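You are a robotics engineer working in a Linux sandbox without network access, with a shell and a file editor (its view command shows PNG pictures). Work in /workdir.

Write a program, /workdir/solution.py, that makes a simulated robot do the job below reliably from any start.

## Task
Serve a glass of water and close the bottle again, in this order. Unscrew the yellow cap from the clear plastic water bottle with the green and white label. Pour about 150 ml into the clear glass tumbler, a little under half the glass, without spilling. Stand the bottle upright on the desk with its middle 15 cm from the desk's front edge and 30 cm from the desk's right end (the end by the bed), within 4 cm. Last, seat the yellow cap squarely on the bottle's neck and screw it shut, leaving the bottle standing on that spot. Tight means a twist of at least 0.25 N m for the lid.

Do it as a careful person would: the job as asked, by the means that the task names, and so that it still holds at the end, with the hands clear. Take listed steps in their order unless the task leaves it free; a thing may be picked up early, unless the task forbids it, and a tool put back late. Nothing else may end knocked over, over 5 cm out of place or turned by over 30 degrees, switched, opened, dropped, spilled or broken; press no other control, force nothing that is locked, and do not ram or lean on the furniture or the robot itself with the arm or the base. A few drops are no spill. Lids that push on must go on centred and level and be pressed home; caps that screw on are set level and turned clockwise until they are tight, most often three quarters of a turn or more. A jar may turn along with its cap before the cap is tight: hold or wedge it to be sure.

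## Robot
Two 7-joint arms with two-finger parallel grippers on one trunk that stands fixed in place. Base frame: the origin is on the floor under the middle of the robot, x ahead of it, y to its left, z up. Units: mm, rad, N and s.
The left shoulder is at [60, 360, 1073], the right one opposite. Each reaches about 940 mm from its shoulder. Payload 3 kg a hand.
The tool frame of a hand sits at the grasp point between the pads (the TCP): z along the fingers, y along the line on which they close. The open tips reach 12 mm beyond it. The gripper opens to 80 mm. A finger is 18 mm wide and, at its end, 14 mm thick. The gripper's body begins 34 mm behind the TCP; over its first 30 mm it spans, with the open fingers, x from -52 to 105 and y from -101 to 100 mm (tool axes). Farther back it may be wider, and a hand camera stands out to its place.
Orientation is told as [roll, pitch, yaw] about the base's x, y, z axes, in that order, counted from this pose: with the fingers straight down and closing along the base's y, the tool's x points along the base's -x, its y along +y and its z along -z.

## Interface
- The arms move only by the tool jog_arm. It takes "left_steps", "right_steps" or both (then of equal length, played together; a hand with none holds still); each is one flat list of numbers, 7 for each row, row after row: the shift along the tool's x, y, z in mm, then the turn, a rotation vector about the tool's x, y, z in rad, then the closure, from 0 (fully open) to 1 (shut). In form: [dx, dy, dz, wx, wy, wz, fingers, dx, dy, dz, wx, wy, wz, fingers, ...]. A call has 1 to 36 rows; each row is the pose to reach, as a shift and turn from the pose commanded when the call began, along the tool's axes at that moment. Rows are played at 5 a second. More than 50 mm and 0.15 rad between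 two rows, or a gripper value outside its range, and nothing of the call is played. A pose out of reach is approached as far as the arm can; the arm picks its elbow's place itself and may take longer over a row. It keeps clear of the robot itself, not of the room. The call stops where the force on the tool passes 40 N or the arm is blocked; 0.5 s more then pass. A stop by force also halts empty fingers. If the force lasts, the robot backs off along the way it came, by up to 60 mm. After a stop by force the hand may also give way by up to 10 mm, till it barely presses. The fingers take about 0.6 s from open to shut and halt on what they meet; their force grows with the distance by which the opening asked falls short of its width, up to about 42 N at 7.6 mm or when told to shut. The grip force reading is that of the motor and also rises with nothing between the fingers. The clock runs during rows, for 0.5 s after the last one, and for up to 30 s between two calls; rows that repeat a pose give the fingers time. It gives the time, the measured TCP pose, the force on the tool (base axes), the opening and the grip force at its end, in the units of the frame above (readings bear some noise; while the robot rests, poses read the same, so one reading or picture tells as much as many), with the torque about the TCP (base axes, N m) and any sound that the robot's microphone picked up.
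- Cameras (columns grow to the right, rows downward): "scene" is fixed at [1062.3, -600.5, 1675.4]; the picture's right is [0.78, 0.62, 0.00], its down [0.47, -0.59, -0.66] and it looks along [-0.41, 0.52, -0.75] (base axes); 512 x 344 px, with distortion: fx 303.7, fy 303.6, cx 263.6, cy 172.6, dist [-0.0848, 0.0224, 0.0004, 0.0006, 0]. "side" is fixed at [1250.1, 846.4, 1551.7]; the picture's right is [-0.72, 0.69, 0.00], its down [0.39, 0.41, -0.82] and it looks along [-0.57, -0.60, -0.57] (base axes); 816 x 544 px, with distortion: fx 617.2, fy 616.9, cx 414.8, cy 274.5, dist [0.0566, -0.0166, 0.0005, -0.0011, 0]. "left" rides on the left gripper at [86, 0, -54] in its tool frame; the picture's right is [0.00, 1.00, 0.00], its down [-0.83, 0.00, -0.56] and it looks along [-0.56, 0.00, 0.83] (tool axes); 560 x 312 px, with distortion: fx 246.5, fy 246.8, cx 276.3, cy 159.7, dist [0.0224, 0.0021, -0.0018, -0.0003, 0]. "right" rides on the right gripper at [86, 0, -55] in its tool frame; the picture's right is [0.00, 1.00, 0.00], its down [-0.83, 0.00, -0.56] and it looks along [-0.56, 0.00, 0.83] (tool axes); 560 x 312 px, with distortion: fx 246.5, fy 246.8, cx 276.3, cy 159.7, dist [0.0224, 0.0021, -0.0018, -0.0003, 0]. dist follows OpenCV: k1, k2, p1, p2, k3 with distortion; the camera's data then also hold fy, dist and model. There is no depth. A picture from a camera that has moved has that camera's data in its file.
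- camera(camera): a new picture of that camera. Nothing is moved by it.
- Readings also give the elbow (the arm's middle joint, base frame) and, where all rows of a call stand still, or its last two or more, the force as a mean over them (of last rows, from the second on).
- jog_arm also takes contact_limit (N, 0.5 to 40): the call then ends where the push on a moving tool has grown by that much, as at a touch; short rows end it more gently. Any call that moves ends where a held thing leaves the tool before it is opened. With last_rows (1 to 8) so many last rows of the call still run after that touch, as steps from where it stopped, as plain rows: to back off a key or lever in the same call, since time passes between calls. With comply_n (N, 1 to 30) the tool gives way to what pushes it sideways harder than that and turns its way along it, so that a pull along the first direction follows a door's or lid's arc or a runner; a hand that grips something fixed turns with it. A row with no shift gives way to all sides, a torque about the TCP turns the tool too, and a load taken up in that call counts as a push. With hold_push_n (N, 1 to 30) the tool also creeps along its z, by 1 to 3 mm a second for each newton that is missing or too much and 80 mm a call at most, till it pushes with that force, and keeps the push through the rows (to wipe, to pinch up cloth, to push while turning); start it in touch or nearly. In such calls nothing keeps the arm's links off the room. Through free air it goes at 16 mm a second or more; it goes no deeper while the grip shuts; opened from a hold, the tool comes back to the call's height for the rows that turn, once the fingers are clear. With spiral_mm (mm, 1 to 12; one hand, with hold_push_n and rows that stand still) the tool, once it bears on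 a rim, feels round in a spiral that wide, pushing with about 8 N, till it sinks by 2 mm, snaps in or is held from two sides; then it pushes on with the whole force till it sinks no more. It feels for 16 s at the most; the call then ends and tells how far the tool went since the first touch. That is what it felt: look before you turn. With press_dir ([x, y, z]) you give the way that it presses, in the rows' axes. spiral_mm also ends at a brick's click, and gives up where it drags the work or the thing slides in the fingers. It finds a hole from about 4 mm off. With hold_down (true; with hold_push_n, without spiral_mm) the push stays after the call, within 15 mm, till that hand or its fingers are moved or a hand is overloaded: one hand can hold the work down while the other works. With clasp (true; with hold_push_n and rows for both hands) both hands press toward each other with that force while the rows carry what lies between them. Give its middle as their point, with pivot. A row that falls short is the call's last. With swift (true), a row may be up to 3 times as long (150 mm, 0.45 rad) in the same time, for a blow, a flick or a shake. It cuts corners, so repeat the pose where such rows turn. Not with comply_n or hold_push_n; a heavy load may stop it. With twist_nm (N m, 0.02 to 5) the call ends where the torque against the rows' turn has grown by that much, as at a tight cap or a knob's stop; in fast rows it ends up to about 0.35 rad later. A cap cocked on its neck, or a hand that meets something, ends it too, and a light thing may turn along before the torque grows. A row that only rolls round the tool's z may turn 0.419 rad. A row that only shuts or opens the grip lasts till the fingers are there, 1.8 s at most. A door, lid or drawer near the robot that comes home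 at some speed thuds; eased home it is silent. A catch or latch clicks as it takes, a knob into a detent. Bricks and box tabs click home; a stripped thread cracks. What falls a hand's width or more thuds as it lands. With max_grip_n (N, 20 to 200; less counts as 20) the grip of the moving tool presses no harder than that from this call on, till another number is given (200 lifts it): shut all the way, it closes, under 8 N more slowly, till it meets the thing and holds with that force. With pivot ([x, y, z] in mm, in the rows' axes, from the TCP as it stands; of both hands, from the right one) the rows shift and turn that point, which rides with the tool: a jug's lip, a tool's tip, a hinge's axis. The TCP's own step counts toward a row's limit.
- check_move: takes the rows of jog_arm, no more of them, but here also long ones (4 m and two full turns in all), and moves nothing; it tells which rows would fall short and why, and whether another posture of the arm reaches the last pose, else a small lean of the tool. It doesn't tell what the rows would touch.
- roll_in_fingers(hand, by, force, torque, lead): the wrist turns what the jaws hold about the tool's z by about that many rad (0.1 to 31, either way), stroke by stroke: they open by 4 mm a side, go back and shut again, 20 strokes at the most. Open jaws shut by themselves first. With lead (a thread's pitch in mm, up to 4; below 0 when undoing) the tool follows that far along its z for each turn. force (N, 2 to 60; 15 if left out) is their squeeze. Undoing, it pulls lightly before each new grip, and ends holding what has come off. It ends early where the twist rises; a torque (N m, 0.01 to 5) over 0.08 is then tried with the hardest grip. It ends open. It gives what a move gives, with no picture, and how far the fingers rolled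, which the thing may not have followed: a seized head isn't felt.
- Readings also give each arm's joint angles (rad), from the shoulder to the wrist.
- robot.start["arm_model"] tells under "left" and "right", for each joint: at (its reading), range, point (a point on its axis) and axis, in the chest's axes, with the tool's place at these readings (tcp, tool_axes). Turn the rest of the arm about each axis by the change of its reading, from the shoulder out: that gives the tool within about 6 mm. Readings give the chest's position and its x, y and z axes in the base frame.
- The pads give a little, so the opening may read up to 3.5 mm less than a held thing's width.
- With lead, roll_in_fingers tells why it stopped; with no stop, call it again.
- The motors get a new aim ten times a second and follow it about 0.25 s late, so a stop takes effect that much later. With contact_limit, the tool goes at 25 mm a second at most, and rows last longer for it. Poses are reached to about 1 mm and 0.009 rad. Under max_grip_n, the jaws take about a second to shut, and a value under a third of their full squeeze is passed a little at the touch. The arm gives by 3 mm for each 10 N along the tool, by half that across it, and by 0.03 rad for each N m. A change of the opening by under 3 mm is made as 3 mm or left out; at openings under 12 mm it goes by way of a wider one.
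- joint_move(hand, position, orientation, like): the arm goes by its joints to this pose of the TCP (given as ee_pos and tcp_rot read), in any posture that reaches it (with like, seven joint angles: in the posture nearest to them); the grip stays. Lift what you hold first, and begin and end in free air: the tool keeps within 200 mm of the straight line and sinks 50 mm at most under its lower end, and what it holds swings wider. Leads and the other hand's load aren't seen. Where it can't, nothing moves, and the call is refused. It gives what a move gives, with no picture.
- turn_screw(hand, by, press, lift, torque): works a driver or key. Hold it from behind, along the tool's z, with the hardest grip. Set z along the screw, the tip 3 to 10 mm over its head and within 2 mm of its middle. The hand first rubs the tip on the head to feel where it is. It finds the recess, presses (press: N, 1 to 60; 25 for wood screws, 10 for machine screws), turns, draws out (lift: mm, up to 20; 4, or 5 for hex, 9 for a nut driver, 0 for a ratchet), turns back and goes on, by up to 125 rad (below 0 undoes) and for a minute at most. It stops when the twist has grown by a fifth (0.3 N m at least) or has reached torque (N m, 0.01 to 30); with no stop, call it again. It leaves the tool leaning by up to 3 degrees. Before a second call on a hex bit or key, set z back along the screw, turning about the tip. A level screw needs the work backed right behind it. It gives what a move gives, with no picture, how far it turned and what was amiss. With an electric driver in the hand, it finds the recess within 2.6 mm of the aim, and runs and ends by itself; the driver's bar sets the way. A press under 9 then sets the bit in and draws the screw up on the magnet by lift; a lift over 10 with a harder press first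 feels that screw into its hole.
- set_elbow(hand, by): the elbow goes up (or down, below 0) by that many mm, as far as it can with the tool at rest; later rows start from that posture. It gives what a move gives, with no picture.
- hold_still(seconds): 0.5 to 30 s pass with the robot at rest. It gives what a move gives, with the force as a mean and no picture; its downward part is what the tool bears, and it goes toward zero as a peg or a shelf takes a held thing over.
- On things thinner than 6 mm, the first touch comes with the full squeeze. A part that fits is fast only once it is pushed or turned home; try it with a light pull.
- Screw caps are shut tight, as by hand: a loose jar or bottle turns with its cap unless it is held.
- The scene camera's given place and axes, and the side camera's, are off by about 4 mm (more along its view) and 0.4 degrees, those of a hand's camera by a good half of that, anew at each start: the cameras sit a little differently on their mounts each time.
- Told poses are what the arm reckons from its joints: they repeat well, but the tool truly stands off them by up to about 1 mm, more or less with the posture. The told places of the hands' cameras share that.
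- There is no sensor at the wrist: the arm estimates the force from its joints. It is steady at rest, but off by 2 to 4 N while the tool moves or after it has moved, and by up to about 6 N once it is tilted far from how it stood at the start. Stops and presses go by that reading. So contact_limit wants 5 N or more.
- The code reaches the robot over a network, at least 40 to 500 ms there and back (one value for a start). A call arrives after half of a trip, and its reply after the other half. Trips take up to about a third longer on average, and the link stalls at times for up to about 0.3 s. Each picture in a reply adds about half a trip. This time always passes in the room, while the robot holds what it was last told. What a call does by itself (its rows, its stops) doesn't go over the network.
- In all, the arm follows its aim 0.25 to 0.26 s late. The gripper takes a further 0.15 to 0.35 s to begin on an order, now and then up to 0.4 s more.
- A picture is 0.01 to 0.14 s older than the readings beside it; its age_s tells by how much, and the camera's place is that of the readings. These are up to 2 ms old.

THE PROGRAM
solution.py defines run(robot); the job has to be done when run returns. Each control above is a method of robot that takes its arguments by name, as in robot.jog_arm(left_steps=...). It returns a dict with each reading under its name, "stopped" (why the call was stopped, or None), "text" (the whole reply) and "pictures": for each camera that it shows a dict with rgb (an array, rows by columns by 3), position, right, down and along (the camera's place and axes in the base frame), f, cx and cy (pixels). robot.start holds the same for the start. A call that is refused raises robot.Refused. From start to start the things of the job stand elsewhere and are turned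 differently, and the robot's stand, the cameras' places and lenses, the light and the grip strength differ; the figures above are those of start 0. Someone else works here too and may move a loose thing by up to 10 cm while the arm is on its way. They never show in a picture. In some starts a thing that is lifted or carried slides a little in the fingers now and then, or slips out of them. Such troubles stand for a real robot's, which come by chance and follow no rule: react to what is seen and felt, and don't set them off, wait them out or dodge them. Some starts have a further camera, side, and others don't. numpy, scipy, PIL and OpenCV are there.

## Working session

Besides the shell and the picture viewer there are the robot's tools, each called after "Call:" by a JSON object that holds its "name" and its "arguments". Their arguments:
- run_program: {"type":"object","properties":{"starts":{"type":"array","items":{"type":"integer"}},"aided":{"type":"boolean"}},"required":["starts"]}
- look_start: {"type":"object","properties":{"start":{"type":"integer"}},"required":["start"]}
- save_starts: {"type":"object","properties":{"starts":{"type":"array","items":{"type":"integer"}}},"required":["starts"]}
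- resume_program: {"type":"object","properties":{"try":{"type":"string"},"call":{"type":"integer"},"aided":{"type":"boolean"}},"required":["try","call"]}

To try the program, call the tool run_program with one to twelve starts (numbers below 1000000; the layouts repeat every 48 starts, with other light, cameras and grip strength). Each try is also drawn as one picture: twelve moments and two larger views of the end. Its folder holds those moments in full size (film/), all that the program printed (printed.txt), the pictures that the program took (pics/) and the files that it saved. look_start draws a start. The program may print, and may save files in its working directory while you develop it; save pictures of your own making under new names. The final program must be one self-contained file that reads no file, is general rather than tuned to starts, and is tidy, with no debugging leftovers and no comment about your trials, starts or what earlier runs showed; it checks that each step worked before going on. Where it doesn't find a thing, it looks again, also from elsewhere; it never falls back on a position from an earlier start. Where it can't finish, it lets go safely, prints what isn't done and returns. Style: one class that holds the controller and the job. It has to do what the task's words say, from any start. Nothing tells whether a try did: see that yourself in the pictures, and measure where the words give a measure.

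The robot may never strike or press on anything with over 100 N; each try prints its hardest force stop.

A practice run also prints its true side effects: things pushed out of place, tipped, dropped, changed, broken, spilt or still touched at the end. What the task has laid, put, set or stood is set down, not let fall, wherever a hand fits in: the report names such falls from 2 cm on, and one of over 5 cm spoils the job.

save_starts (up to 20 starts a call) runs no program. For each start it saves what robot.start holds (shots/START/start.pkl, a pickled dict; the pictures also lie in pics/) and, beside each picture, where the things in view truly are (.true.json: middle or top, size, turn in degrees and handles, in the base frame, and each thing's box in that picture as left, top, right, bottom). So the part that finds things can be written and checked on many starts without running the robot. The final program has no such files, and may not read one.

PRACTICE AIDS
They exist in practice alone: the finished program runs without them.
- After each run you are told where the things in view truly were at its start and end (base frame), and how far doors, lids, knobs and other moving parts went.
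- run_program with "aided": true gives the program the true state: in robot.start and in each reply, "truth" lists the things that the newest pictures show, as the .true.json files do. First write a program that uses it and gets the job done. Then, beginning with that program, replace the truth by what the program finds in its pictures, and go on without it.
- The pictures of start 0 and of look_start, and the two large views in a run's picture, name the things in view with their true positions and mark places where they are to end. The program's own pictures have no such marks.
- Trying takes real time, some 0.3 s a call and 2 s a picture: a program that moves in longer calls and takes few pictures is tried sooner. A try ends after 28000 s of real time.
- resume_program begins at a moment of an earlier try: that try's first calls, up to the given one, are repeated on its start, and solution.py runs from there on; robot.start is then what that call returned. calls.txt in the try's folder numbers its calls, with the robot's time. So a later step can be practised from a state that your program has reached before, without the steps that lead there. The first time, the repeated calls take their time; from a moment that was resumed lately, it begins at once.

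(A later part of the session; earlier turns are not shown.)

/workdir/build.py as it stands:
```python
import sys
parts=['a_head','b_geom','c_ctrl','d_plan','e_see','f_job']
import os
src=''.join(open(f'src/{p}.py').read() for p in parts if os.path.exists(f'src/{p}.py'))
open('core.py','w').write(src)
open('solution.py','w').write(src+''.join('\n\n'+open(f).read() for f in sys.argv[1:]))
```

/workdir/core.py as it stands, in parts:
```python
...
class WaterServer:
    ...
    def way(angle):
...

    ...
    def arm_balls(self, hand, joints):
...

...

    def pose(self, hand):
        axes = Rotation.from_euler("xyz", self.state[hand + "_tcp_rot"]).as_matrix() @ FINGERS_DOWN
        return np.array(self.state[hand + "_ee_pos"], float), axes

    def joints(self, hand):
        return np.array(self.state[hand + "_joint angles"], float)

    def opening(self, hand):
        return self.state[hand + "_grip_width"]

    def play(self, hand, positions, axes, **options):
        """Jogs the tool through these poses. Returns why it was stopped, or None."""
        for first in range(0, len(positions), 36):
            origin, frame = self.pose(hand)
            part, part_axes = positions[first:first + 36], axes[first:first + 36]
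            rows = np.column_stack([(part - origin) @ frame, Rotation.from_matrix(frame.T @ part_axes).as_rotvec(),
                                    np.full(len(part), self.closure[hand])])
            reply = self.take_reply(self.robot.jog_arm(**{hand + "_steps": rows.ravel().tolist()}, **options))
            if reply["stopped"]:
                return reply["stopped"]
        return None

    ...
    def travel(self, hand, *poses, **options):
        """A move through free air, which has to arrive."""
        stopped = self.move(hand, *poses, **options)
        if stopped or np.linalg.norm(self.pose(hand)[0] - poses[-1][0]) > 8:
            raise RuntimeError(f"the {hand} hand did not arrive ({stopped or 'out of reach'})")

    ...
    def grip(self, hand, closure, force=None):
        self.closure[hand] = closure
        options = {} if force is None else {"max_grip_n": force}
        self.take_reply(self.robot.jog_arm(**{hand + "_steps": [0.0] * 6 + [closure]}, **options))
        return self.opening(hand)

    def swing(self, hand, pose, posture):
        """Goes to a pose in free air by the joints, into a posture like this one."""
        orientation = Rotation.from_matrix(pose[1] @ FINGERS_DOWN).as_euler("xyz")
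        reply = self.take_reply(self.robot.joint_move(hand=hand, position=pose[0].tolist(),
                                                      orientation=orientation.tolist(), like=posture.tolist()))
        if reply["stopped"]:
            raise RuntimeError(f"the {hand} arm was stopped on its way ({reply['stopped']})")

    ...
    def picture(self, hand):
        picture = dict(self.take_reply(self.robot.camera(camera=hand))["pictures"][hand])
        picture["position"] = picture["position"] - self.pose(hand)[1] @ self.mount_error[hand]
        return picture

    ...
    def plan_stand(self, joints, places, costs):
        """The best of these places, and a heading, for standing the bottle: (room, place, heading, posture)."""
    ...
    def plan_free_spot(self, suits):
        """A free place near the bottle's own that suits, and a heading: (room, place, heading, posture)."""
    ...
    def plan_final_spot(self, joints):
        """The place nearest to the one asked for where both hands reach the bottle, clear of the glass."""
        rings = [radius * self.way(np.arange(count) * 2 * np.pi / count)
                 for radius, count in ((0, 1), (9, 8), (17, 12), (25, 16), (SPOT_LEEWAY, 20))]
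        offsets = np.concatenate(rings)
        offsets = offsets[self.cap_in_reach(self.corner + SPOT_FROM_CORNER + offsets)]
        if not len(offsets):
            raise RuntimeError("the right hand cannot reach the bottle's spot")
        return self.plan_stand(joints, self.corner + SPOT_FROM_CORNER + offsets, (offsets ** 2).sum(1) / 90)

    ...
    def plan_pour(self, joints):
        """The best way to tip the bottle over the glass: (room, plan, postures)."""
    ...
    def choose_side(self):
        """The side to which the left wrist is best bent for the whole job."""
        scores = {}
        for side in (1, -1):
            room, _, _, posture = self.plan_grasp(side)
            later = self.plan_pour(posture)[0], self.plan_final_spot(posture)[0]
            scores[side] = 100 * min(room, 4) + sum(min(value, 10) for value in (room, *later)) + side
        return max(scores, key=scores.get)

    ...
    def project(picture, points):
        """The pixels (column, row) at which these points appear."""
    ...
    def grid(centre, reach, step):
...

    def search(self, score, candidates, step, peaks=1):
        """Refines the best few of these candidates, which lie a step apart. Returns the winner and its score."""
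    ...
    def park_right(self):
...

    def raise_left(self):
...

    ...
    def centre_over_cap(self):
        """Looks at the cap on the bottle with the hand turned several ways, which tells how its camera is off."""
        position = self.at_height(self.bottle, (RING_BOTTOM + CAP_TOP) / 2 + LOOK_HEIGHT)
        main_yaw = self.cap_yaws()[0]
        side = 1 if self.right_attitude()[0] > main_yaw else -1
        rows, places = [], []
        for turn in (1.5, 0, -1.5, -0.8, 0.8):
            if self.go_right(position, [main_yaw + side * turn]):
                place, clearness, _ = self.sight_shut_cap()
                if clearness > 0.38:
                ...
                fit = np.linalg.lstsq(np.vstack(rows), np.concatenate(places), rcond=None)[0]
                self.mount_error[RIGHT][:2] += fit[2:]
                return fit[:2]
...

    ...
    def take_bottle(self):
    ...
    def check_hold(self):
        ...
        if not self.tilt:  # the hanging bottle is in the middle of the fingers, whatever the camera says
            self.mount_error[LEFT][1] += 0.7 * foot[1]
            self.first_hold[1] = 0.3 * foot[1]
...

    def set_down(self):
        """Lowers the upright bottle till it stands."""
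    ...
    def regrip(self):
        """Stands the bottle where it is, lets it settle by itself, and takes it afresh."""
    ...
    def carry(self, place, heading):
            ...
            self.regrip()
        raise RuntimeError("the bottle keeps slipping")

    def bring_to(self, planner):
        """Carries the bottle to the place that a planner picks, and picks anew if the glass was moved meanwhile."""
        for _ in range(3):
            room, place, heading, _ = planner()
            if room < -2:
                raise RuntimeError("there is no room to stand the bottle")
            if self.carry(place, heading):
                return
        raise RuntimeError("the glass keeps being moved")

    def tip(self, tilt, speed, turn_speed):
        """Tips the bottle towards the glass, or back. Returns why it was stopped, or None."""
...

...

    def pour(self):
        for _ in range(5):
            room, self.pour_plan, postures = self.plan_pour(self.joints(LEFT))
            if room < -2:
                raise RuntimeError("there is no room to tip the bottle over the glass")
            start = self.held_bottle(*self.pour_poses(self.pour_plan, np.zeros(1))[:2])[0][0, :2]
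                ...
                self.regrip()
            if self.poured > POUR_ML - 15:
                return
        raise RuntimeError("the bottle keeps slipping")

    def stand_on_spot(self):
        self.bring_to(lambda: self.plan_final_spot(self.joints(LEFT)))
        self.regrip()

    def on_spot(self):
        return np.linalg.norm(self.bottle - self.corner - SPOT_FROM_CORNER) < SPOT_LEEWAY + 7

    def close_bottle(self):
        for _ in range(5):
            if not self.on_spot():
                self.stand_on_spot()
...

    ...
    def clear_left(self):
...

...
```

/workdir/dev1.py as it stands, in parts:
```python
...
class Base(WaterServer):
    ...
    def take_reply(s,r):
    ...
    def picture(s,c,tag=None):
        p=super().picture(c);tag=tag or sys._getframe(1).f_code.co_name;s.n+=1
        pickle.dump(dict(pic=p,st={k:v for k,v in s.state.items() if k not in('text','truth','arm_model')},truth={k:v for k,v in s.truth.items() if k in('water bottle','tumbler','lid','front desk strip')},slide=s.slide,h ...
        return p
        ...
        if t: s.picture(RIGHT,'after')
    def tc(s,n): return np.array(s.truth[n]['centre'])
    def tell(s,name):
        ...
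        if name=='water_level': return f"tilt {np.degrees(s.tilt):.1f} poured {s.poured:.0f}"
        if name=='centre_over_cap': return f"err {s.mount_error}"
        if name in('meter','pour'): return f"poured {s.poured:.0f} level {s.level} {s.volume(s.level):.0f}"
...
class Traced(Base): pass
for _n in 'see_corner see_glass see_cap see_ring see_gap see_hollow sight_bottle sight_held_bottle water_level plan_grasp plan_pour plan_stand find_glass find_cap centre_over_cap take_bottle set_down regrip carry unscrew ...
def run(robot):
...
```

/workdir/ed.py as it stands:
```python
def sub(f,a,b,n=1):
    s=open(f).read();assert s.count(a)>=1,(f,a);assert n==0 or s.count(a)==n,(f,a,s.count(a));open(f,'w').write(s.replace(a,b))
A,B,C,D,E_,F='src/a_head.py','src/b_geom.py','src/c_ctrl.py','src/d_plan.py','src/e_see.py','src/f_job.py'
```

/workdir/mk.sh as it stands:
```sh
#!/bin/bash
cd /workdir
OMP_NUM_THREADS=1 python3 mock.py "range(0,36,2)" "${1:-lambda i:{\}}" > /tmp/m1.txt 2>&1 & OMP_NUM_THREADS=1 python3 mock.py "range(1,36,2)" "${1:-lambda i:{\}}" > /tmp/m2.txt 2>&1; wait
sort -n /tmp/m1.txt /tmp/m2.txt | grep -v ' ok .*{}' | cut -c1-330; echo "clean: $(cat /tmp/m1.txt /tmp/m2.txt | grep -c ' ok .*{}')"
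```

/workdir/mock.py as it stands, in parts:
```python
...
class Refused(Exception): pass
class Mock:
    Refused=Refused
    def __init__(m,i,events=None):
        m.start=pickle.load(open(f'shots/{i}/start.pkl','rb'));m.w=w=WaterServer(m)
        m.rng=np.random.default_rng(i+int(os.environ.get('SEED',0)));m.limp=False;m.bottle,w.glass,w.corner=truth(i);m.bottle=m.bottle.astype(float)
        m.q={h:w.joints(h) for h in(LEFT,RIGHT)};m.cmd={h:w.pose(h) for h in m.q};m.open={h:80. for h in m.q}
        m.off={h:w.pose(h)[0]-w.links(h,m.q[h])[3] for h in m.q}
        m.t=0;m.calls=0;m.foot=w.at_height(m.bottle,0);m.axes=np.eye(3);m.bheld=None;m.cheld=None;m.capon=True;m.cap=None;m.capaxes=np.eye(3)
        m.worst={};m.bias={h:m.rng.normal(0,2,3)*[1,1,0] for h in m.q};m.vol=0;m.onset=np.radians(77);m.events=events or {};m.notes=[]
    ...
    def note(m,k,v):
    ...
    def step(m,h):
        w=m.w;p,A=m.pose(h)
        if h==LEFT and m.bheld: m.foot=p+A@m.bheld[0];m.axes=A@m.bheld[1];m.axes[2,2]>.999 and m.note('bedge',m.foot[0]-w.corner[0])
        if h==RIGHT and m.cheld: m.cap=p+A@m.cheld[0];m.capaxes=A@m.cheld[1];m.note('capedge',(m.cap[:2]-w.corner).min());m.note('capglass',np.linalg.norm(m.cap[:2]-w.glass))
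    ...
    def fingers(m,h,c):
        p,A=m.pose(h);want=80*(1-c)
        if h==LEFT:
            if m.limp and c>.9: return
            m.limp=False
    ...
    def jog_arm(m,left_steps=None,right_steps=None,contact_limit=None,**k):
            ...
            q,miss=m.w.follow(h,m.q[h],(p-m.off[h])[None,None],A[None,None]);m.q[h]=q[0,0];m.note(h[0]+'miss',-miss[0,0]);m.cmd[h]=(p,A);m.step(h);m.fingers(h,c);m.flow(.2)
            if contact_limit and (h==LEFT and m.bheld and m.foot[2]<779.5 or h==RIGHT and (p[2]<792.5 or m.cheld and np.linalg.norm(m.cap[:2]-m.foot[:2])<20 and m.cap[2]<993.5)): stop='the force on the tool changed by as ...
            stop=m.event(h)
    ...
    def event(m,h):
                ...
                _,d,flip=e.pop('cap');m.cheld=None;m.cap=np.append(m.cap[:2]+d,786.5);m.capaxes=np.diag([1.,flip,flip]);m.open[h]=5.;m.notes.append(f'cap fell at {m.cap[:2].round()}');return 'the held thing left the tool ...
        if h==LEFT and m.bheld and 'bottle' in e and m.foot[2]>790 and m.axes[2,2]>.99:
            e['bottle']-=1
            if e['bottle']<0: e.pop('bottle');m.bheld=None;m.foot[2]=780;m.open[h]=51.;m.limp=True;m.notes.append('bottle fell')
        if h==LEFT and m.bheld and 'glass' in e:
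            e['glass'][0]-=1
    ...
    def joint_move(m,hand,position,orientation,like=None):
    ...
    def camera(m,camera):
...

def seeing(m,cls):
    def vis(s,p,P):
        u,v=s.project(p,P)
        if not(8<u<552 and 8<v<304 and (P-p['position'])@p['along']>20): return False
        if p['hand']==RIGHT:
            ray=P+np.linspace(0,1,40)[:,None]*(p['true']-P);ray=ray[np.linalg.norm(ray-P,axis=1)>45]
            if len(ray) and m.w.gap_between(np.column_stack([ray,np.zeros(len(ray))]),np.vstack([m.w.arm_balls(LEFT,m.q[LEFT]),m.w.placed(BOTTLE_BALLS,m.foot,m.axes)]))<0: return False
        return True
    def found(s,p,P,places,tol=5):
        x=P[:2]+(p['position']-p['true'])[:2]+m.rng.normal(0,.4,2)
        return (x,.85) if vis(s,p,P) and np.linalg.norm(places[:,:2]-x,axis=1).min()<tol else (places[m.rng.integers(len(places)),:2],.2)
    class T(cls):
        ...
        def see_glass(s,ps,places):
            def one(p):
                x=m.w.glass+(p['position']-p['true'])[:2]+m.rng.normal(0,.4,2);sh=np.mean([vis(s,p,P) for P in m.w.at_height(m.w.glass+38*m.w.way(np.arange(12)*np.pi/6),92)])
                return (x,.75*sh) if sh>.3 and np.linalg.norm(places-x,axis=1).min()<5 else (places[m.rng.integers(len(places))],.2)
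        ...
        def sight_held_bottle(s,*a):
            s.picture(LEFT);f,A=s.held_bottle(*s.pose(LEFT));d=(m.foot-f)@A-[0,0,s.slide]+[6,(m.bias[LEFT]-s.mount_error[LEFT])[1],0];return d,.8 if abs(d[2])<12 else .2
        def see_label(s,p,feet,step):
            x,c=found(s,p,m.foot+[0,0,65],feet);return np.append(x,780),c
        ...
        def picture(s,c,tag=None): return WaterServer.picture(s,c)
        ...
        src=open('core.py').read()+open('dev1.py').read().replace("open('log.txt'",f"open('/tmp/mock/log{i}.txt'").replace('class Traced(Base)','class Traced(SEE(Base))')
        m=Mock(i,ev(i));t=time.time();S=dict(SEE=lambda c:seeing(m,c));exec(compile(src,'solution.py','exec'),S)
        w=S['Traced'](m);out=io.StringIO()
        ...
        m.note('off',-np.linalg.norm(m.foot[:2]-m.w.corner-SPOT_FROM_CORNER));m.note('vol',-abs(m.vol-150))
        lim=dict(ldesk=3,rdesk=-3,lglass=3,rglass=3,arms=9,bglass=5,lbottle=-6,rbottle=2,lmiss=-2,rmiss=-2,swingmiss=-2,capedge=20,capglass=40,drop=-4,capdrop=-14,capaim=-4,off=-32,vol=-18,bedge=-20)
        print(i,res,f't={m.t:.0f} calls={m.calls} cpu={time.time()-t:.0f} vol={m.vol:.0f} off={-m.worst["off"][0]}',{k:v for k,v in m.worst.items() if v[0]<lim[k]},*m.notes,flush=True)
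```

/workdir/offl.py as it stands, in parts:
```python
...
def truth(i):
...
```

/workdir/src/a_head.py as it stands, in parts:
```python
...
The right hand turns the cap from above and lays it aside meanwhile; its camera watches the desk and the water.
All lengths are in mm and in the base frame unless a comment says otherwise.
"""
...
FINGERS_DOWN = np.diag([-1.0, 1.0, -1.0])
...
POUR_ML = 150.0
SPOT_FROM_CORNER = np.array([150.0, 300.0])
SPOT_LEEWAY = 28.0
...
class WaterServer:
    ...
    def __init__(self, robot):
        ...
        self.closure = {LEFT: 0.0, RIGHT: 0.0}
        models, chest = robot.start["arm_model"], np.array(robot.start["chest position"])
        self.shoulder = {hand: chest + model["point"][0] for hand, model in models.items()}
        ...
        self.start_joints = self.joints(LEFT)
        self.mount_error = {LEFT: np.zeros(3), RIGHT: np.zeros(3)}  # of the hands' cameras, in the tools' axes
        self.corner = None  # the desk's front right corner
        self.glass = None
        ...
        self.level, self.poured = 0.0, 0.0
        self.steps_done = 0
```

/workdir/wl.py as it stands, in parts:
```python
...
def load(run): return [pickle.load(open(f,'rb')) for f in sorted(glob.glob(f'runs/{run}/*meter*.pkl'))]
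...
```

```bash
cd /workdir && python3 - <<'EOF'
import glob,re
from offl import *
E=[]
for f in sorted(glob.glob('runs/019*/log.txt')+glob.glob('runs/02[01]*/log.txt')):
    i=int(re.search(r'start(\d+)',f)[1])%48
    m=re.findall(r'see_corner -> \(\[ *([-\d.]+) +([-\d.]+) *\], ([\d.]+)',open(f).read())[-1]
    E.append([*(np.array(m[:2],float)-5-truth(i)[2]),float(m[2])])
E=np.array(E);print(E.mean(0),E.std(0),E.min(0),E.max(0))
EOF
grep -n "corner" src/*.py | cut -c1-170
```

```text
[1.17 0.83 0.95] [2.25 3.62 0.04] [-3.6  -6.2   0.87] [6.   7.8  0.99]
src/a_head.py:91:        self.corner = None  # the desk's front right corner
src/b_geom.py:46:    def polyline(corners, count):
src/b_geom.py:47:        """Evenly spaced points on the way through these corners, and its length."""
src/b_geom.py:48:        corners = np.array(corners)
src/b_geom.py:49:        run = np.append(0, np.cumsum(np.linalg.norm(np.diff(corners, axis=0), axis=1) + 1e-6))
src/b_geom.py:50:        return np.stack([np.interp(np.linspace(0, run[-1], count), run, c) for c in corners.T], -1), run[-1]
src/b_geom.py:138:        depth = balls[..., 0] + 0.7 * balls[..., 3] - self.corner[0]
src/d_plan.py:55:        places = np.vstack([self.bottle, self.corner + grid])
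src/d_plan.py:66:        offsets = offsets[self.cap_in_reach(self.corner + SPOT_FROM_CORNER + offsets)]
src/d_plan.py:69:        return self.plan_stand(joints, self.corner + SPOT_FROM_CORNER + offsets, (offsets ** 2).sum(1) / 90)
src/d_plan.py:82:        over_desk = np.arccos(np.clip((self.glass[0] - self.corner[0] - 52 - aside) / back[0], -1, 1))
src/d_plan.py:122:        ring = ring[ring[:, 0] < self.corner[0] + FREE_DEPTH - 25]
src/d_plan.py:130:        off_desk = np.maximum(self.corner[0] + 35 - routes[..., 0], 0).max(1)
src/d_plan.py:203:            for corners in (position + shares[:, None] * (goal - position), (rise, (rise + drop) / 2, drop, goal),
src/d_plan.py:205:                ways.append(list(zip(corners, self.right_turns(yaw, lean, shares))))
src/d_plan.py:215:        vias = [(start[:2] + goal[:2]) / 2] + [np.array([self.corner[0] + depth, y]) for depth in (55, 110, 170, 230)
src/d_plan.py:224:            from_edge = (route - self.corner).min(1)
src/d_plan.py:264:        places = self.corner + np.array(list(itertools.product(np.arange(70, 170, 15), np.arange(90, 600, 15))))
src/d_plan.py:267:                 + np.maximum(places[:, 1] - self.corner[1] - SPOT_FROM_CORNER[1] + 170, 0)
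src/d_plan.py:268:                 + np.maximum(130 - (places - self.corner), 0).sum(1) / 3 + 200 * ~self.cap_in_reach(places, 60))
src/e_see.py:64:    def see_corner(self, picture):
src/e_see.py:65:        """The desk's front right corner, where its warm and light colours end, and how clear it is (0 to 1)."""
src/e_see.py:73:        def score(corners):
src/e_see.py:75:                picture, self.at_height(corners[:, None] + edges + depth * inward, 0))).mean(1)
src/f_job.py:31:        return self.grid(self.corner + [155.0, 620.0], [145, 610], step)
src/f_job.py:33:    def find_corner(self):
src/f_job.py:35:            corner, clearness = self.see_corner(self.look_down(RIGHT, view))
src/f_job.py:37:                self.corner = corner - EDGE_SHADE
src/f_job.py:39:        raise RuntimeError("the desk's corner is not to be seen")
src/f_job.py:77:        """Finds the desk's corner and the bottle while that is shut, and the glass while that is empty."""
src/f_job.py:83:            self.find_corner()
src/f_job.py:154:            target = np.clip(last + [0, offset], self.corner + 60, self.corner + [FREE_DEPTH - 60, 900])
src/f_job.py:276:            if slipped and foot[0] > self.corner[0] + 25 and np.linalg.norm(foot - self.glass) > 78:
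src/f_job.py:466:            return self.cap_in_reach(places, 8) & (np.linalg.norm(places - self.corner - SPOT_FROM_CORNER, axis=1) > 60)
src/f_job.py:528:        return np.linalg.norm(self.bottle - self.corner - SPOT_FROM_CORNER) < SPOT_LEEWAY + 7
```

```bash
cd /workdir && python3 - <<'EOF'
import pickle,numpy as np
m=pickle.load(open('shots/38/start.pkl','rb'))['arm_model'];print(np.abs(np.array(m['left']['range'])-m['right']['range']).max())
print([np.round(pickle.load(open(f'shots/{i}/start.pkl','rb'))['chest position'],1).tolist() for i in (1,8,38,46)])
from ed import *
sub(A,'''All lengths are in mm''','''Where the left hand cannot reach to pour, the arms swap their parts for the pour. The controller then mirrors the
world, so that LEFT always names the hand that has the bottle.
All lengths are in mm''')
sub(A,'''        self.mount_error = {LEFT: np.zeros(3), RIGHT: np.zeros(3)}  # of the hands' cameras, in the tools' axes
''','''        self.mirrored = False
        self.mount_error = {(hand, mirrored): np.zeros(3)  # of the hands' cameras, in the tools' axes
                            for hand in (LEFT, RIGHT) for mirrored in (False, True)}
''')
sub(A,'''        self.steps_done = 0
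''','''        self.leeway = SPOT_LEEWAY
        self.steps_done = 0
''')
sub(C,'''    def pose(self, hand):
        axes = Rotation.from_euler("xyz", self.state[hand + "_tcp_rot"]).as_matrix() @ FINGERS_DOWN
        return np.array(self.state[hand + "_ee_pos"], float), axes

    def joints(self, hand):
        return np.array(self.state[hand + "_joint angles"], float)

    def opening(self, hand):
        return self.state[hand + "_grip_width"]
''','''    def real(self, hand):
        """The robot's name for the hand that plays this part."""
        return {LEFT: RIGHT, RIGHT: LEFT}[hand] if self.mirrored else hand

    def reflect(self, vectors):
        """Takes places or shifts from the real world to the one that the controller shows, or back."""
        vectors = np.array(vectors, float)
        vectors[..., 1] *= -1 if self.mirrored else 1
        return vectors

    def reflect_turn(self, angles):
        """Likewise for rotation vectors, or for roll, pitch and yaw."""
        return self.reflect(angles) * (-1 if self.mirrored else 1)

    def pose(self, hand):
        turn = Rotation.from_euler("xyz", self.reflect_turn(self.state[self.real(hand) + "_tcp_rot"]))
        return self.reflect(self.state[self.real(hand) + "_ee_pos"]), turn.as_matrix() @ FINGERS_DOWN

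    def joints(self, hand):
        return np.array(self.state[self.real(hand) + "_joint angles"], float)

    def opening(self, hand):
        return self.state[self.real(hand) + "_grip_width"]

    def jog(self, hand, shifts, turns, **options):
        rows = np.column_stack([self.reflect(shifts), self.reflect_turn(turns), [self.closure[hand]] * len(shifts)])
        return self.take_reply(self.robot.jog_arm(**{self.real(hand) + "_steps": rows.ravel().tolist()}, **options))
''')
sub(C,'''            part, part_axes = positions[first:first + 36], axes[first:first + 36]
            rows = np.column_stack([(part - origin) @ frame, Rotation.from_matrix(frame.T @ part_axes).as_rotvec(),
                                    np.full(len(part), self.closure[hand])])
            reply = self.take_reply(self.robot.jog_arm(**{hand + "_steps": rows.ravel().tolist()}, **options))
''','''            reply = self.jog(hand, (positions[first:first + 36] - origin) @ frame,
                             Rotation.from_matrix(frame.T @ axes[first:first + 36]).as_rotvec(), **options)
''')
sub(C,'''        options = {} if force is None else {"max_grip_n": force}
        self.take_reply(self.robot.jog_arm(**{hand + "_steps": [0.0] * 6 + [closure]}, **options))
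        return self.opening(hand)
''','''        self.jog(hand, np.zeros((1, 3)), np.zeros((1, 3)), **({} if force is None else {"max_grip_n": force}))
''')
sub(C,'''        orientation = Rotation.from_matrix(pose[1] @ FINGERS_DOWN).as_euler("xyz")
        reply = self.take_reply(self.robot.joint_move(hand=hand, position=pose[0].tolist(),
''','''        orientation = self.reflect_turn(Rotation.from_matrix(pose[1] @ FINGERS_DOWN).as_euler("xyz"))
        reply = self.take_reply(self.robot.joint_move(hand=self.real(hand), position=self.reflect(pose[0]).tolist(),
''')
sub(C,'f"the {hand} arm was stopped','f"the {self.real(hand)} arm was stopped')
sub(C,'f"the {hand} hand did not','f"the {self.real(hand)} hand did not')
sub(C,'''        picture = dict(self.take_reply(self.robot.camera(camera=hand))["pictures"][hand])
        picture["position"] = picture["position"] - self.pose(hand)[1] @ self.mount_error[hand]
''','''        picture = dict(self.take_reply(self.robot.camera(camera=self.real(hand)))["pictures"][self.real(hand)])
        picture.update({name: self.reflect(picture[name]) for name in ("position", "right", "down", "along")})
        picture["position"] -= self.pose(hand)[1] @ self.mount_error[hand, self.mirrored]
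''')
sub(F,"self.mount_error[RIGHT][:2]","self.mount_error[RIGHT, self.mirrored][:2]")
sub(F,"self.mount_error[LEFT][1]","self.mount_error[LEFT, self.mirrored][1]")
sub(D,"np.vstack([self.bottle, self.corner + grid])","np.vstack([self.bottle, self.corner + self.reflect(grid)])")
sub(F,"self.grid(self.corner + [155.0, 620.0], [145, 610], step)","self.grid(self.corner + self.reflect([155, 620]), [145, 610], step)")
sub(D,'''        rings = [radius * self.way(np.arange(count) * 2 * np.pi / count)
                 for radius, count in ((0, 1), (9, 8), (17, 12), (25, 16), (SPOT_LEEWAY, 20))]
''','''        rings = [radius * self.way(np.arange(count) * 2 * np.pi / count)
                 for radius, count in ((0, 1), (9, 8), (17, 12), (25, 16), (28, 20), (31, 20), (34, 20), (37, 20))]
''')
sub(D,'''        return self.plan_stand(joints, self.corner + SPOT_FROM_CORNER + offsets, (offsets ** 2).sum(1) / 90)
''','''        radii = np.linalg.norm(offsets, axis=1)
        costs = radii ** 2 / 90 + 3 * np.maximum(radii - SPOT_LEEWAY, 0)
        return self.plan_stand(joints, self.corner + SPOT_FROM_CORNER + offsets, costs)
''')
sub(D,'''            later = self.plan_pour(posture)[0], self.plan_final_spot(posture)[0]
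            scores[side] = 100 * min(room, 4) + sum(min(value, 10) for value in (room, *later)) + side
''','''            scores[side] = 100 * min(room, 4) + min(room, 10) + side
            if self.needs_water():
                scores[side] += np.clip(self.plan_pour(posture)[0], -10, 10)
            if not self.mirrored:
                scores[side] += np.clip(self.plan_final_spot(posture)[0], -30, 10)
''')
sub(D,'is best bent for the whole job."""','is best bent for what this hand still has to do."""')
sub(F,'''    def tip(self, tilt, speed, turn_speed):''','''    def change_hands(self):
        """Stands the bottle, and has the other hand take it and the arms swap their parts."""
        self.set_down()
        self.park_right()
        self.clear_left()
        self.raise_left()
        self.mirrored = not self.mirrored
        self.corner, self.glass, self.bottle, self.cap = (
            place * [1, -1] for place in (self.corner, self.glass, self.bottle, self.cap))
        self.closure = {LEFT: 0.0, RIGHT: 0.0}
        self.raise_left()
        self.take_bottle()

    def tip(self, tilt, speed, turn_speed):''')
sub(F,'''    def pour(self):
        for _ in range(5):
            room, self.pour_plan, postures = self.plan_pour(self.joints(LEFT))
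            if room < -2:
''','''    def needs_water(self):
        return self.poured < POUR_ML - 15

    def pour(self):
        for _ in range(6):
            if not self.needs_water():
                return
            room, self.pour_plan, postures = self.plan_pour(self.joints(LEFT))
            if room < 3 and not self.mirrored:
                self.change_hands()
                continue
            if room < -2:
''')
sub(F,'''            if self.poured > POUR_ML - 15:
                return
        raise RuntimeError("the bottle keeps slipping")

    def stand_on_spot(self):
        self.bring_to(lambda: self.plan_final_spot(self.joints(LEFT)))
        self.regrip()

    def on_spot(self):
        return np.linalg.norm(self.bottle - self.corner - SPOT_FROM_CORNER) < SPOT_LEEWAY + 7
''','''        raise RuntimeError("the bottle keeps slipping")

    def off_spot(self):
        return np.linalg.norm(self.bottle - self.corner - SPOT_FROM_CORNER)

    def stand_on_spot(self):
        if self.mirrored:
            self.bring_to(lambda: self.plan_free_spot(self.cap_in_reach))
            self.change_hands()
        self.bring_to(lambda: self.plan_final_spot(self.joints(LEFT)))
        self.leeway = max(SPOT_LEEWAY, self.off_spot()) + 5
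        self.regrip()
''')
sub(F,"            if not self.on_spot():","            if self.off_spot() > self.leeway:")
# mock
M='mock.py'
sub(M,"m.bheld=None;m.cheld=None;m.capon=True;m.cap=None","m.bh=LEFT;m.bheld=None;m.cheld=None;m.capon=True;m.cap=None")
sub(M,"if h==LEFT and m.bheld: m.foot=p+A","if h==m.bh and m.bheld and not m.capon and not m.cheld and m.cap is not None: m.note('capnear',np.linalg.norm(m.cap[:2]-m.foot[:2]))\n        if h==m.bh and m.bheld: m.foot=p+A")
sub(M,"""        if h==LEFT:
            if m.limp""","""        if not m.bheld and abs(A[2,2])<.3 and p[2]<950: m.bh=h
        if h==m.bh:
            if m.limp""")
sub(M,"(h==LEFT and m.bheld and m.foot[2]<779.5 or","(h==m.bh and m.bheld and m.foot[2]<779.5 or")
sub(M,"if h==LEFT and m.bheld and 'bottle'","if h==m.bh and m.bheld and 'bottle'")
sub(M,"if h==LEFT and m.bheld and 'glass'","if h==m.bh and m.bheld and 'glass'")
sub(M,"""        u,v=s.project(p,P)
        if not(8<u<552 and 8<v<304 and (P-p['position'])@p['along']>20): return False
        if p['hand']==RIGHT:""","""        u,v=s.project(p,s.reflect(P))
        if not(8<u<552 and 8<v<304 and (s.reflect(P)-p['position'])@p['along']>20): return False
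        if p['hand']==s.real(RIGHT):""")
sub(M,"np.vstack([m.w.arm_balls(LEFT,m.q[LEFT]),","np.vstack([m.w.arm_balls(s.real(LEFT),m.q[s.real(LEFT)]),")
sub(M,"x=P[:2]+(p['position']-p['true'])[:2]+m.rng","x=s.reflect(P)[:2]+(p['position']-s.reflect(p['true']))[:2]+m.rng")
sub(M,"x=m.w.glass+(p['position']-p['true'])[:2]+m.rng","x=s.reflect(m.w.glass)+(p['position']-s.reflect(p['true']))[:2]+m.rng")
sub(M,"d=(m.foot-f)@A-[0,0,s.slide]+[6,(m.bias[LEFT]-s.mount_error[LEFT])[1],0]","d=(s.reflect(m.foot)-f)@A-[0,0,s.slide]+[6,(s.reflect(m.bias[s.real(LEFT)])-s.mount_error[LEFT,s.mirrored])[1],0]")
sub(M,"def see_label(s,p,feet,step):","def see_label(s,p,feet,step,whole):")
sub(M,"lim=dict(ldesk=3,","lim=dict(capnear=70,ldesk=3,")
sub(M,"lbottle=-6,rbottle=2,","lbottle=-6,rbottle=-6 if any(k[1] and v.any() for k,v in w.mount_error.items()) else 2,")
sub(M,"m=Mock(i,ev(i))","m=Mock(i,ev(i))")
sub('dev1.py',"def tc(s,n): return np.array(s.truth[n]['centre'])","def tc(s,n): return s.reflect(s.truth[n]['centre'])")
sub('dev1.py',"for k in('glass','bottle',","for k in('mirrored','glass','bottle',")
sub('dev1.py',"clear_left clear_right","change_hands clear_left clear_right")
sub('dev1.py','''f"err {s.mount_error}"''','''f"err {s.mount_error[RIGHT,False]}"''')
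sub('mk.sh','range(0,36,2)','range(0,48,2)');sub('mk.sh','range(1,36,2)','range(1,48,2)')
EOF
grep -n "= self.grip\|self.grip(.*) [<>]" src/*.py; python3 build.py; timeout 500 python3 mock.py "[8,38,46,0]" | cut -c1-400
```

```text
0.0
[[-0.2, 0.0, 1072.9], [-0.0, -0.1, 1073.1], [-0.0, 0.1, 1073.1], [0.1, 0.2, 1072.9]]Traceback (most recent call last):
  File "/workdir/mock.py", line 146, in <module>
    m=Mock(i,ev(i));t=time.time();S=dict(SEE=lambda c:seeing(m,c));exec(compile(src,'solution.py','exec'),S)
  File "/workdir/mock.py", line 11, in __init__
    m.start=pickle.load(open(f'shots/{i}/start.pkl','rb'));m.w=w=WaterServer(m)
                                                                 ~~~~~~~~~~~^^^
  File "/workdir/core.py", line 91, in __init__
    self.start_joints = self.joints(LEFT)
                        ~~~~~~~~~~~^^^^^^
  File "/workdir/core.py", line 320, in joints
    return np.array(self.state[self.real(hand) + "_joint angles"], float)
                               ~~~~~~~~~^^^^^^
  File "/workdir/core.py", line 303, in real
    return {LEFT: RIGHT, RIGHT: LEFT}[hand] if self.mirrored else hand
                                               ^^^^^^^^^^^^^
AttributeError: 'WaterServer' object has no attribute 'mirrored'
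```

```bash
cd /workdir && python3 - <<'EOF'
from ed import *
sub(A,"        self.mirrored = False\n","")
sub(A,"        self.closure = {LEFT: 0.0, RIGHT: 0.0}\n","        self.mirrored = False\n        self.closure = {LEFT: 0.0, RIGHT: 0.0}\n")
EOF
python3 build.py; timeout 500 python3 mock.py "[8,38,46,0]" | cut -c1-400;  grep -vE "see_|water_level|sight_" /tmp/mock/log46.txt | cut -c1-150
```

```text
8 ok t=225 calls=136 cpu=3 vol=144 off=32 {} 
38 ok t=334 calls=187 cpu=5 vol=145 off=4 {} 
46 ok t=318 calls=184 cpu=4 vol=145 off=18 {} 
0 ok t=242 calls=147 cpu=3 vol=146 off=6 {} 
survey t=0
  find_glass t=9.1 ..
  #0 find_glass -> True 
take_bottle t=16.3
  #0 plan_grasp -> (31.49, -0.93, [ 0.1  0.1 -0.1  2.1  1.9  1.  -2.2], [ 0.3  0.9 -0.   1.5  2.2  0.8 -2.5]) 
  #0 plan_pour -> (-1141.79, [-1.4  1.6 14. ], ..) 
  #0 plan_stand -> (17.14, [ 806.2 -171.8], -1.09, [ 0.6  1.3  0.   0.8  2.1  0.6 -2.2]) 
  #0 plan_grasp -> (16.99, 0.08, [ 2.   0.8 -1.7  2.1 -1.8  0.1 -3.6], [ 1.1  1.2 -1.   1.4 -2.   0.3 -3.3]) 
  #0 plan_pour -> (-3633.40, [-0.4  1.2 14. ], ..) 
  #0 plan_stand -> (12.15, [ 803.3 -162.7], -0.32, [ 1.   1.4 -0.9  0.8 -1.8  0.2 -3.5]) 
  #0 plan_grasp -> (31.49, -0.93, [ 0.1  0.1 -0.1  2.1  1.9  1.  -2.2], [ 0.3  0.9 -0.   1.5  2.2  0.8 -2.5]) 
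#0 plan_stand -> (31.49, [725.9   9.7], -0.96, [ 0.3  0.7  0.1  1.8  2.4  0.9 -2.7]) 
#0 plan_stand -> (31.49, [725.9   9.7], -0.96, [ 0.3  0.7  0.1  1.8  2.4  0.9 -2.7]) 
carry t=33.3 [725.9   9.7] -0.96
#0 carry -> True 
set_down t=43.0
   >> t 45.5 the force on the tool changed by as much as was asked L [723.7, 12.9, 908.9] 58.0 R [825.3, -145.4, 1008.8] 80.0
centre_over_cap t=45.5
#0 centre_over_cap -> [723.3   8.5] err [ 1.03 -2.3   0.  ]
unscrew t=52.0 [723.3   8.5]
   >> t 80.4 it has come off its thread and is still held L [723.7, 12.9, 908.9] 58.0 R [723.3, 8.5, 1001.5] 31.0
lay_cap_aside t=83.8 top
  put_cap_down t=83.8 [ 770.9 -360.3]
  #0 put_cap_down -> True 
pour t=92.9
  #0 plan_pour -> (-1141.79, [-1.4  1.6 14. ], ..) 
  change_hands t=92.9
    set_down t=92.9
   >> t 94.0 the force on the tool changed by as much as was asked L [723.7, 12.8, 906.0] 58.0 R [770.8, -360.4, 829.0] 56.0
    park_right t=94.0
    clear_left t=97.7
    take_bottle t=113.7
      #0 plan_grasp -> (31.49, -1.07, [ 0.2 -0.1 -0.1  2.3  1.8  1.  -2.3], [ 0.4  0.7  0.   1.8  2.3  0.9 -2.6]) 
      #0 plan_pour -> (11.00, [-0.7  1.4  0. ], ..) 
      #0 plan_grasp -> (16.09, -0.05, [ 2.4  0.8 -1.9  2.3 -1.8  0.2 -3.6], [ 1.4  1.1 -1.   1.7 -2.2  0.4 -3.1]) 
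      #0 plan_pour -> (11.00, [ 0.   1.6 14. ], ..) 
      #0 plan_grasp -> (31.49, -1.07, [ 0.2 -0.1 -0.1  2.3  1.8  1.  -2.3], [ 0.4  0.7  0.   1.8  2.3  0.9 -2.6]) 
  #0 plan_pour -> (11.00, [-0.7  1.4  0. ], ..) 
  carry t=131.7 [833.5 106.8] -0.66
  #0 carry -> True 
  meter t=152.8
  #0 meter -> None poured 149 level 54.4299674638687 146
#0 pour -> None poured 149 level 54.4299674638687 146
stand_on_spot t=186.2
  #0 plan_stand -> (31.51, [725.9  15.3], -0.95, [ 0.4  0.7  0.   1.8  2.4  0.9 -2.7]) 
  carry t=186.2 [725.9  15.3] -0.95
  #0 carry -> True 
  change_hands t=197.7
    set_down t=197.7
   >> t 200.2 the force on the tool changed by as much as was asked L [608.5, -55.5, 1265.6] 80.0 R [723.7, -18.5, 908.9] 58.0
    park_right t=200.2
    clear_left t=203.1
    take_bottle t=219.1
      #0 plan_grasp -> (31.49, -1.07, [ 0.2 -0.1 -0.1  2.3  1.9  1.  -2.3], [ 0.4  0.7  0.   1.7  2.3  0.9 -2.6]) 
      #0 plan_stand -> (17.36, [ 806.2 -171.8], -1.09, [ 0.6  1.3 -0.   0.8  2.1  0.6 -2.2]) 
      #0 plan_grasp -> (16.09, -0.06, [ 2.4  0.8 -1.9  2.3 -1.8  0.2 -3.6], [ 1.4  1.1 -1.   1.7 -2.2  0.4 -3.1]) 
      #0 plan_stand -> (11.67, [ 803.3 -162.7], -0.32, [ 0.9  1.4 -0.8  0.8 -1.9  0.2 -3.5]) 
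      #0 plan_grasp -> (31.49, -1.07, [ 0.2 -0.1 -0.1  2.3  1.9  1.  -2.3], [ 0.4  0.7  0.   1.7  2.3  0.9 -2.6]) 
  #0 plan_stand -> (17.36, [ 806.2 -171.8], -1.09, [ 0.6  1.3 -0.   0.8  2.1  0.6 -2.2]) 
  carry t=236.7 [ 806.2 -171.8] -1.09
  #0 carry -> True 
  regrip t=249.4
    set_down t=249.4
   >> t 251.9 the force on the tool changed by as much as was asked L [804.4, -168.3, 908.9] 58.0 R [827.0, -274.4, 1090.2] 80.0
close_bottle t=261.6
  pick_cap t=261.6 (0.00)
  #0 pick_cap -> True 
  seat_cap t=269.8
   >> t 278.9 the force on the tool changed by as much as was asked L [804.0, -168.4, 912.0] 58.0 R [804.0, -172.5, 1000.5] 30.7
  #0 seat_cap -> True 
  tighten t=279.3
   >> t 304.3 the twist at the wrist rose to the torque asked for L [804.0, -168.4, 912.0] 58.0 R [804.0, -172.5, 997.5] 48.0
  #0 tighten -> True 
clear_right t=307.2
  park_right t=307.2
clear_left t=309.7
```

```bash
cd /workdir && timeout 570 ./mk.sh
```

```text
19 ok t=222 calls=133 cpu=3 vol=146 off=2 {'arms': (8, 'jog<unscrew')} 
37 ok t=250 calls=152 cpu=3 vol=145 off=6 {'lglass': (2, 'jog<walk')} 
42 ok t=247 calls=149 cpu=3 vol=144 off=4 {'bedge': (-23, 'jog<walk')} 
clean: 45
```

```bash
cd /workdir && python3 - <<'EOF'
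from ed import *
sub('mock.py',"m.start=pickle.load(open(f'shots/{i}/start.pkl','rb'))","m.start=pickle.load(open(f'shots/{i%48}/start.pkl','rb'))")
sub('mock.py',"m.bottle,w.glass,w.corner=truth(i);","m.bottle,w.glass,w.corner=truth(i) if i<48 else synth(i);")
sub('mock.py',"class Mock:","""def synth(i):
    r=np.random.default_rng(i)
    while True:
        c=np.array([r.choice([570,620,670.]),r.choice([-530,-480,-430.])]);b=c+[r.uniform(26,240),r.uniform(520,1015)];g=c+[r.uniform(30,260),r.uniform(150,830)]
        if np.linalg.norm(b-g)>125 and np.linalg.norm(g-c-[150,300])>98: return b,g,c
class Mock:""")
sub('mock.py',"print(i,res,","print(i,res,*((m.w.corner,(m.bottle-m.w.corner).round(),(m.w.glass-m.w.corner).round()) if i>47 else ()),")
EOF
cat > ms.sh <<'EOF'
#!/bin/bash
cd /workdir
OMP_NUM_THREADS=1 python3 mock.py "range($1,$2,2)" "${3:-lambda i:{\}}" > /tmp/m1.txt 2>&1 & OMP_NUM_THREADS=1 python3 mock.py "range($1+1,$2,2)" "${3:-lambda i:{\}}" > /tmp/m2.txt 2>&1; wait
sort -n /tmp/m1.txt /tmp/m2.txt | grep -v ' ok .*{} *$' | cut -c1-360; echo "clean: $(cat /tmp/m1.txt /tmp/m2.txt | grep -c ' ok .*{} *$')"
EOF
chmod +x ms.sh; timeout 575 ./ms.sh 100 300
```

```text
104 ok [ 670. -430.] [174. 627.] [ 59. 405.] t=245 calls=145 cpu=3 vol=144 off=24 {'lglass': (-1, 'jog<walk')} 
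113 ok [ 570. -530.] [ 58. 592.] [170. 462.] t=223 calls=132 cpu=3 vol=145 off=8 {'arms': (8, 'jog<unscrew')} 
136 ok [ 670. -530.] [ 41. 578.] [115. 718.] t=228 calls=134 cpu=2 vol=147 off=32 {'arms': (8, 'jog<unscrew')} 
149 ok [ 570. -530.] [ 82. 630.] [200. 461.] t=221 calls=132 cpu=3 vol=144 off=6 {'arms': (8, 'jog<unscrew')} 
156 ok [ 670. -530.] [ 27. 568.] [ 47. 324.] t=238 calls=138 cpu=3 vol=147 off=35 {'arms': (8, 'jog<unscrew'), 'lmiss': (-4, 'jog<grip'), 'off': (-35, '')} 
163 ok [ 570. -480.] [105. 561.] [147. 753.] t=233 calls=139 cpu=3 vol=145 off=3 {'arms': (8, 'jog<unscrew')} 
164 ok [ 670. -430.] [140. 536.] [ 54. 198.] t=320 calls=182 cpu=4 vol=146 off=26 {'rglass': (0, 'jog<pick_cap')} 
167 ok [ 670. -530.] [165. 804.] [ 66. 692.] t=253 calls=151 cpu=3 vol=146 off=33 {'off': (-33, '')} 
185 ok [ 670. -530.] [ 57. 965.] [ 73. 772.] t=271 calls=162 cpu=3 vol=146 off=32 {'lmiss': (-9, 'jog<grip')} 
187 ok [ 570. -480.] [172. 595.] [144. 181.] t=255 calls=151 cpu=3 vol=143 off=1 {'capnear': (52, 'jog<walk')} 
189 FAIL [ 670. -530.] [ 67. 548.] [ 87. 421.] t=229 calls=134 cpu=4 vol=138 off=112 {'capglass': (28, 'jog<carry_cap'), 'off': (-112, '')} Trouble: there is no room to stand the bottle. Trouble: there is no room to stand the bottle. Trouble: there is no room to stand the bottle. Not done: standing the bottle on its spot, screwing the cap shut. 
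204 FAIL [ 670. -480.] [200. 826.] [ 82. 157.] t=104 calls=55 cpu=2 vol=0 off=215 {'off': (-215, ''), 'vol': (-150, '')} Trouble: there is no way to carry the cap. Trouble: there is no way to carry the cap. Not done: unscrewing the cap, pouring the water, standing the bottle on its spot, screwing the cap shut. 
205 ok [ 620. -430.] [ 75. 927.] [ 74. 435.] t=255 calls=155 cpu=4 vol=146 off=5 {'bedge': (-24, 'jog<walk')} 
210 ok [ 570. -430.] [172. 725.] [172. 161.] t=255 calls=154 cpu=3 vol=146 off=6 {'capnear': (29, 'jog<walk')} 
212 ok [ 670. -530.] [239. 834.] [ 85. 658.] t=252 calls=151 cpu=3 vol=147 off=36 {'lglass': (2, 'jog<walk'), 'off': (-36, '')} 
214 ok [ 570. -530.] [116. 544.] [238. 469.] t=217 calls=129 cpu=3 vol=146 off=2 {'arms': (8, 'jog<unscrew')} 
216 ok [ 670. -430.] [144. 750.] [ 37. 219.] t=262 calls=155 cpu=3 vol=145 off=26 {'capnear': (67, 'jog<walk')} 
218 ok [ 570. -530.] [ 71. 580.] [198. 439.] t=221 calls=131 cpu=3 vol=145 off=6 {'arms': (8, 'jog<unscrew')} 
221 ok [ 670. -530.] [223. 663.] [ 81. 480.] t=245 calls=149 cpu=4 vol=143 off=32 {'lglass': (-2, 'jog<clear_left')} 
228 ok [ 620. -530.] [112. 996.] [ 55. 817.] t=263 calls=159 cpu=3 vol=144 off=16 {'lglass': (2, 'jog<walk')} 
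242 ok [ 670. -530.] [213. 727.] [ 59. 628.] t=243 calls=146 cpu=3 vol=145 off=37 {'rmiss': (-4, 'jog<go_to_view'), 'off': (-37, '')} 
246 ok [ 670. -530.] [ 94. 908.] [196. 673.] t=261 calls=156 cpu=3 vol=146 off=33 {'lmiss': (-4, 'jog<grip'), 'off': (-33, '')} 
251 ok [ 670. -530.] [ 67. 591.] [134. 413.] t=234 calls=139 cpu=3 vol=144 off=35 {'off': (-35, '')} 
259 ok [ 620. -430.] [ 51. 848.] [153. 172.] t=253 calls=157 cpu=4 vol=146 off=5 {'capnear': (56, 'jog<walk')} 
262 FAIL [ 670. -430.] [152. 959.] [213. 748.] t=89 calls=55 cpu=1 vol=0 off=659 {'off': (-659, ''), 'vol': (-150, '')} Trouble: the glass is not to be seen. Trouble: the glass is not to be seen. Trouble: the glass is not to be seen. Not done: unscrewing the cap, pouring the water, standing the bottle on its spot, screwing the cap shut. 
270 ok [ 670. -530.] [186. 670.] [ 50. 245.] t=337 calls=190 cpu=5 vol=145 off=32 {'lmiss': (-7, 'jog<set_down')} 
279 ok [ 570. -530.] [117. 522.] [100. 160.] t=315 calls=175 cpu=5 vol=146 off=5 {'rglass': (1, 'jog<grip'), 'arms': (8, 'jog<unscrew')} 
281 FAIL [ 670. -430.] [208. 547.] [ 72. 378.] t=155 calls=84 cpu=3 vol=0 off=254 {'off': (-254, ''), 'vol': (-150, '')} Trouble: there is no free place for the bottle. Trouble: there is no free place for the bottle. Trouble: there is no free place for the bottle. Not done: unscrewing the cap, pouring the water, standing the bottle on its spot, screwing the 
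282 ok [ 570. -480.] [ 30. 633.] [233. 687.] t=232 calls=138 cpu=3 vol=147 off=5 {'arms': (8, 'jog<unscrew')} 
285 ok [ 670. -530.] [ 78. 996.] [ 40. 367.] t=265 calls=156 cpu=4 vol=144 off=35 {'off': (-35, '')} 
294 ok [ 620. -430.] [100. 797.] [ 67. 400.] t=356 calls=207 cpu=6 vol=155 off=3 {} Trouble: there is no free place for the bottle. Trouble: there is no free place for the bottle. 
clean: 169
```

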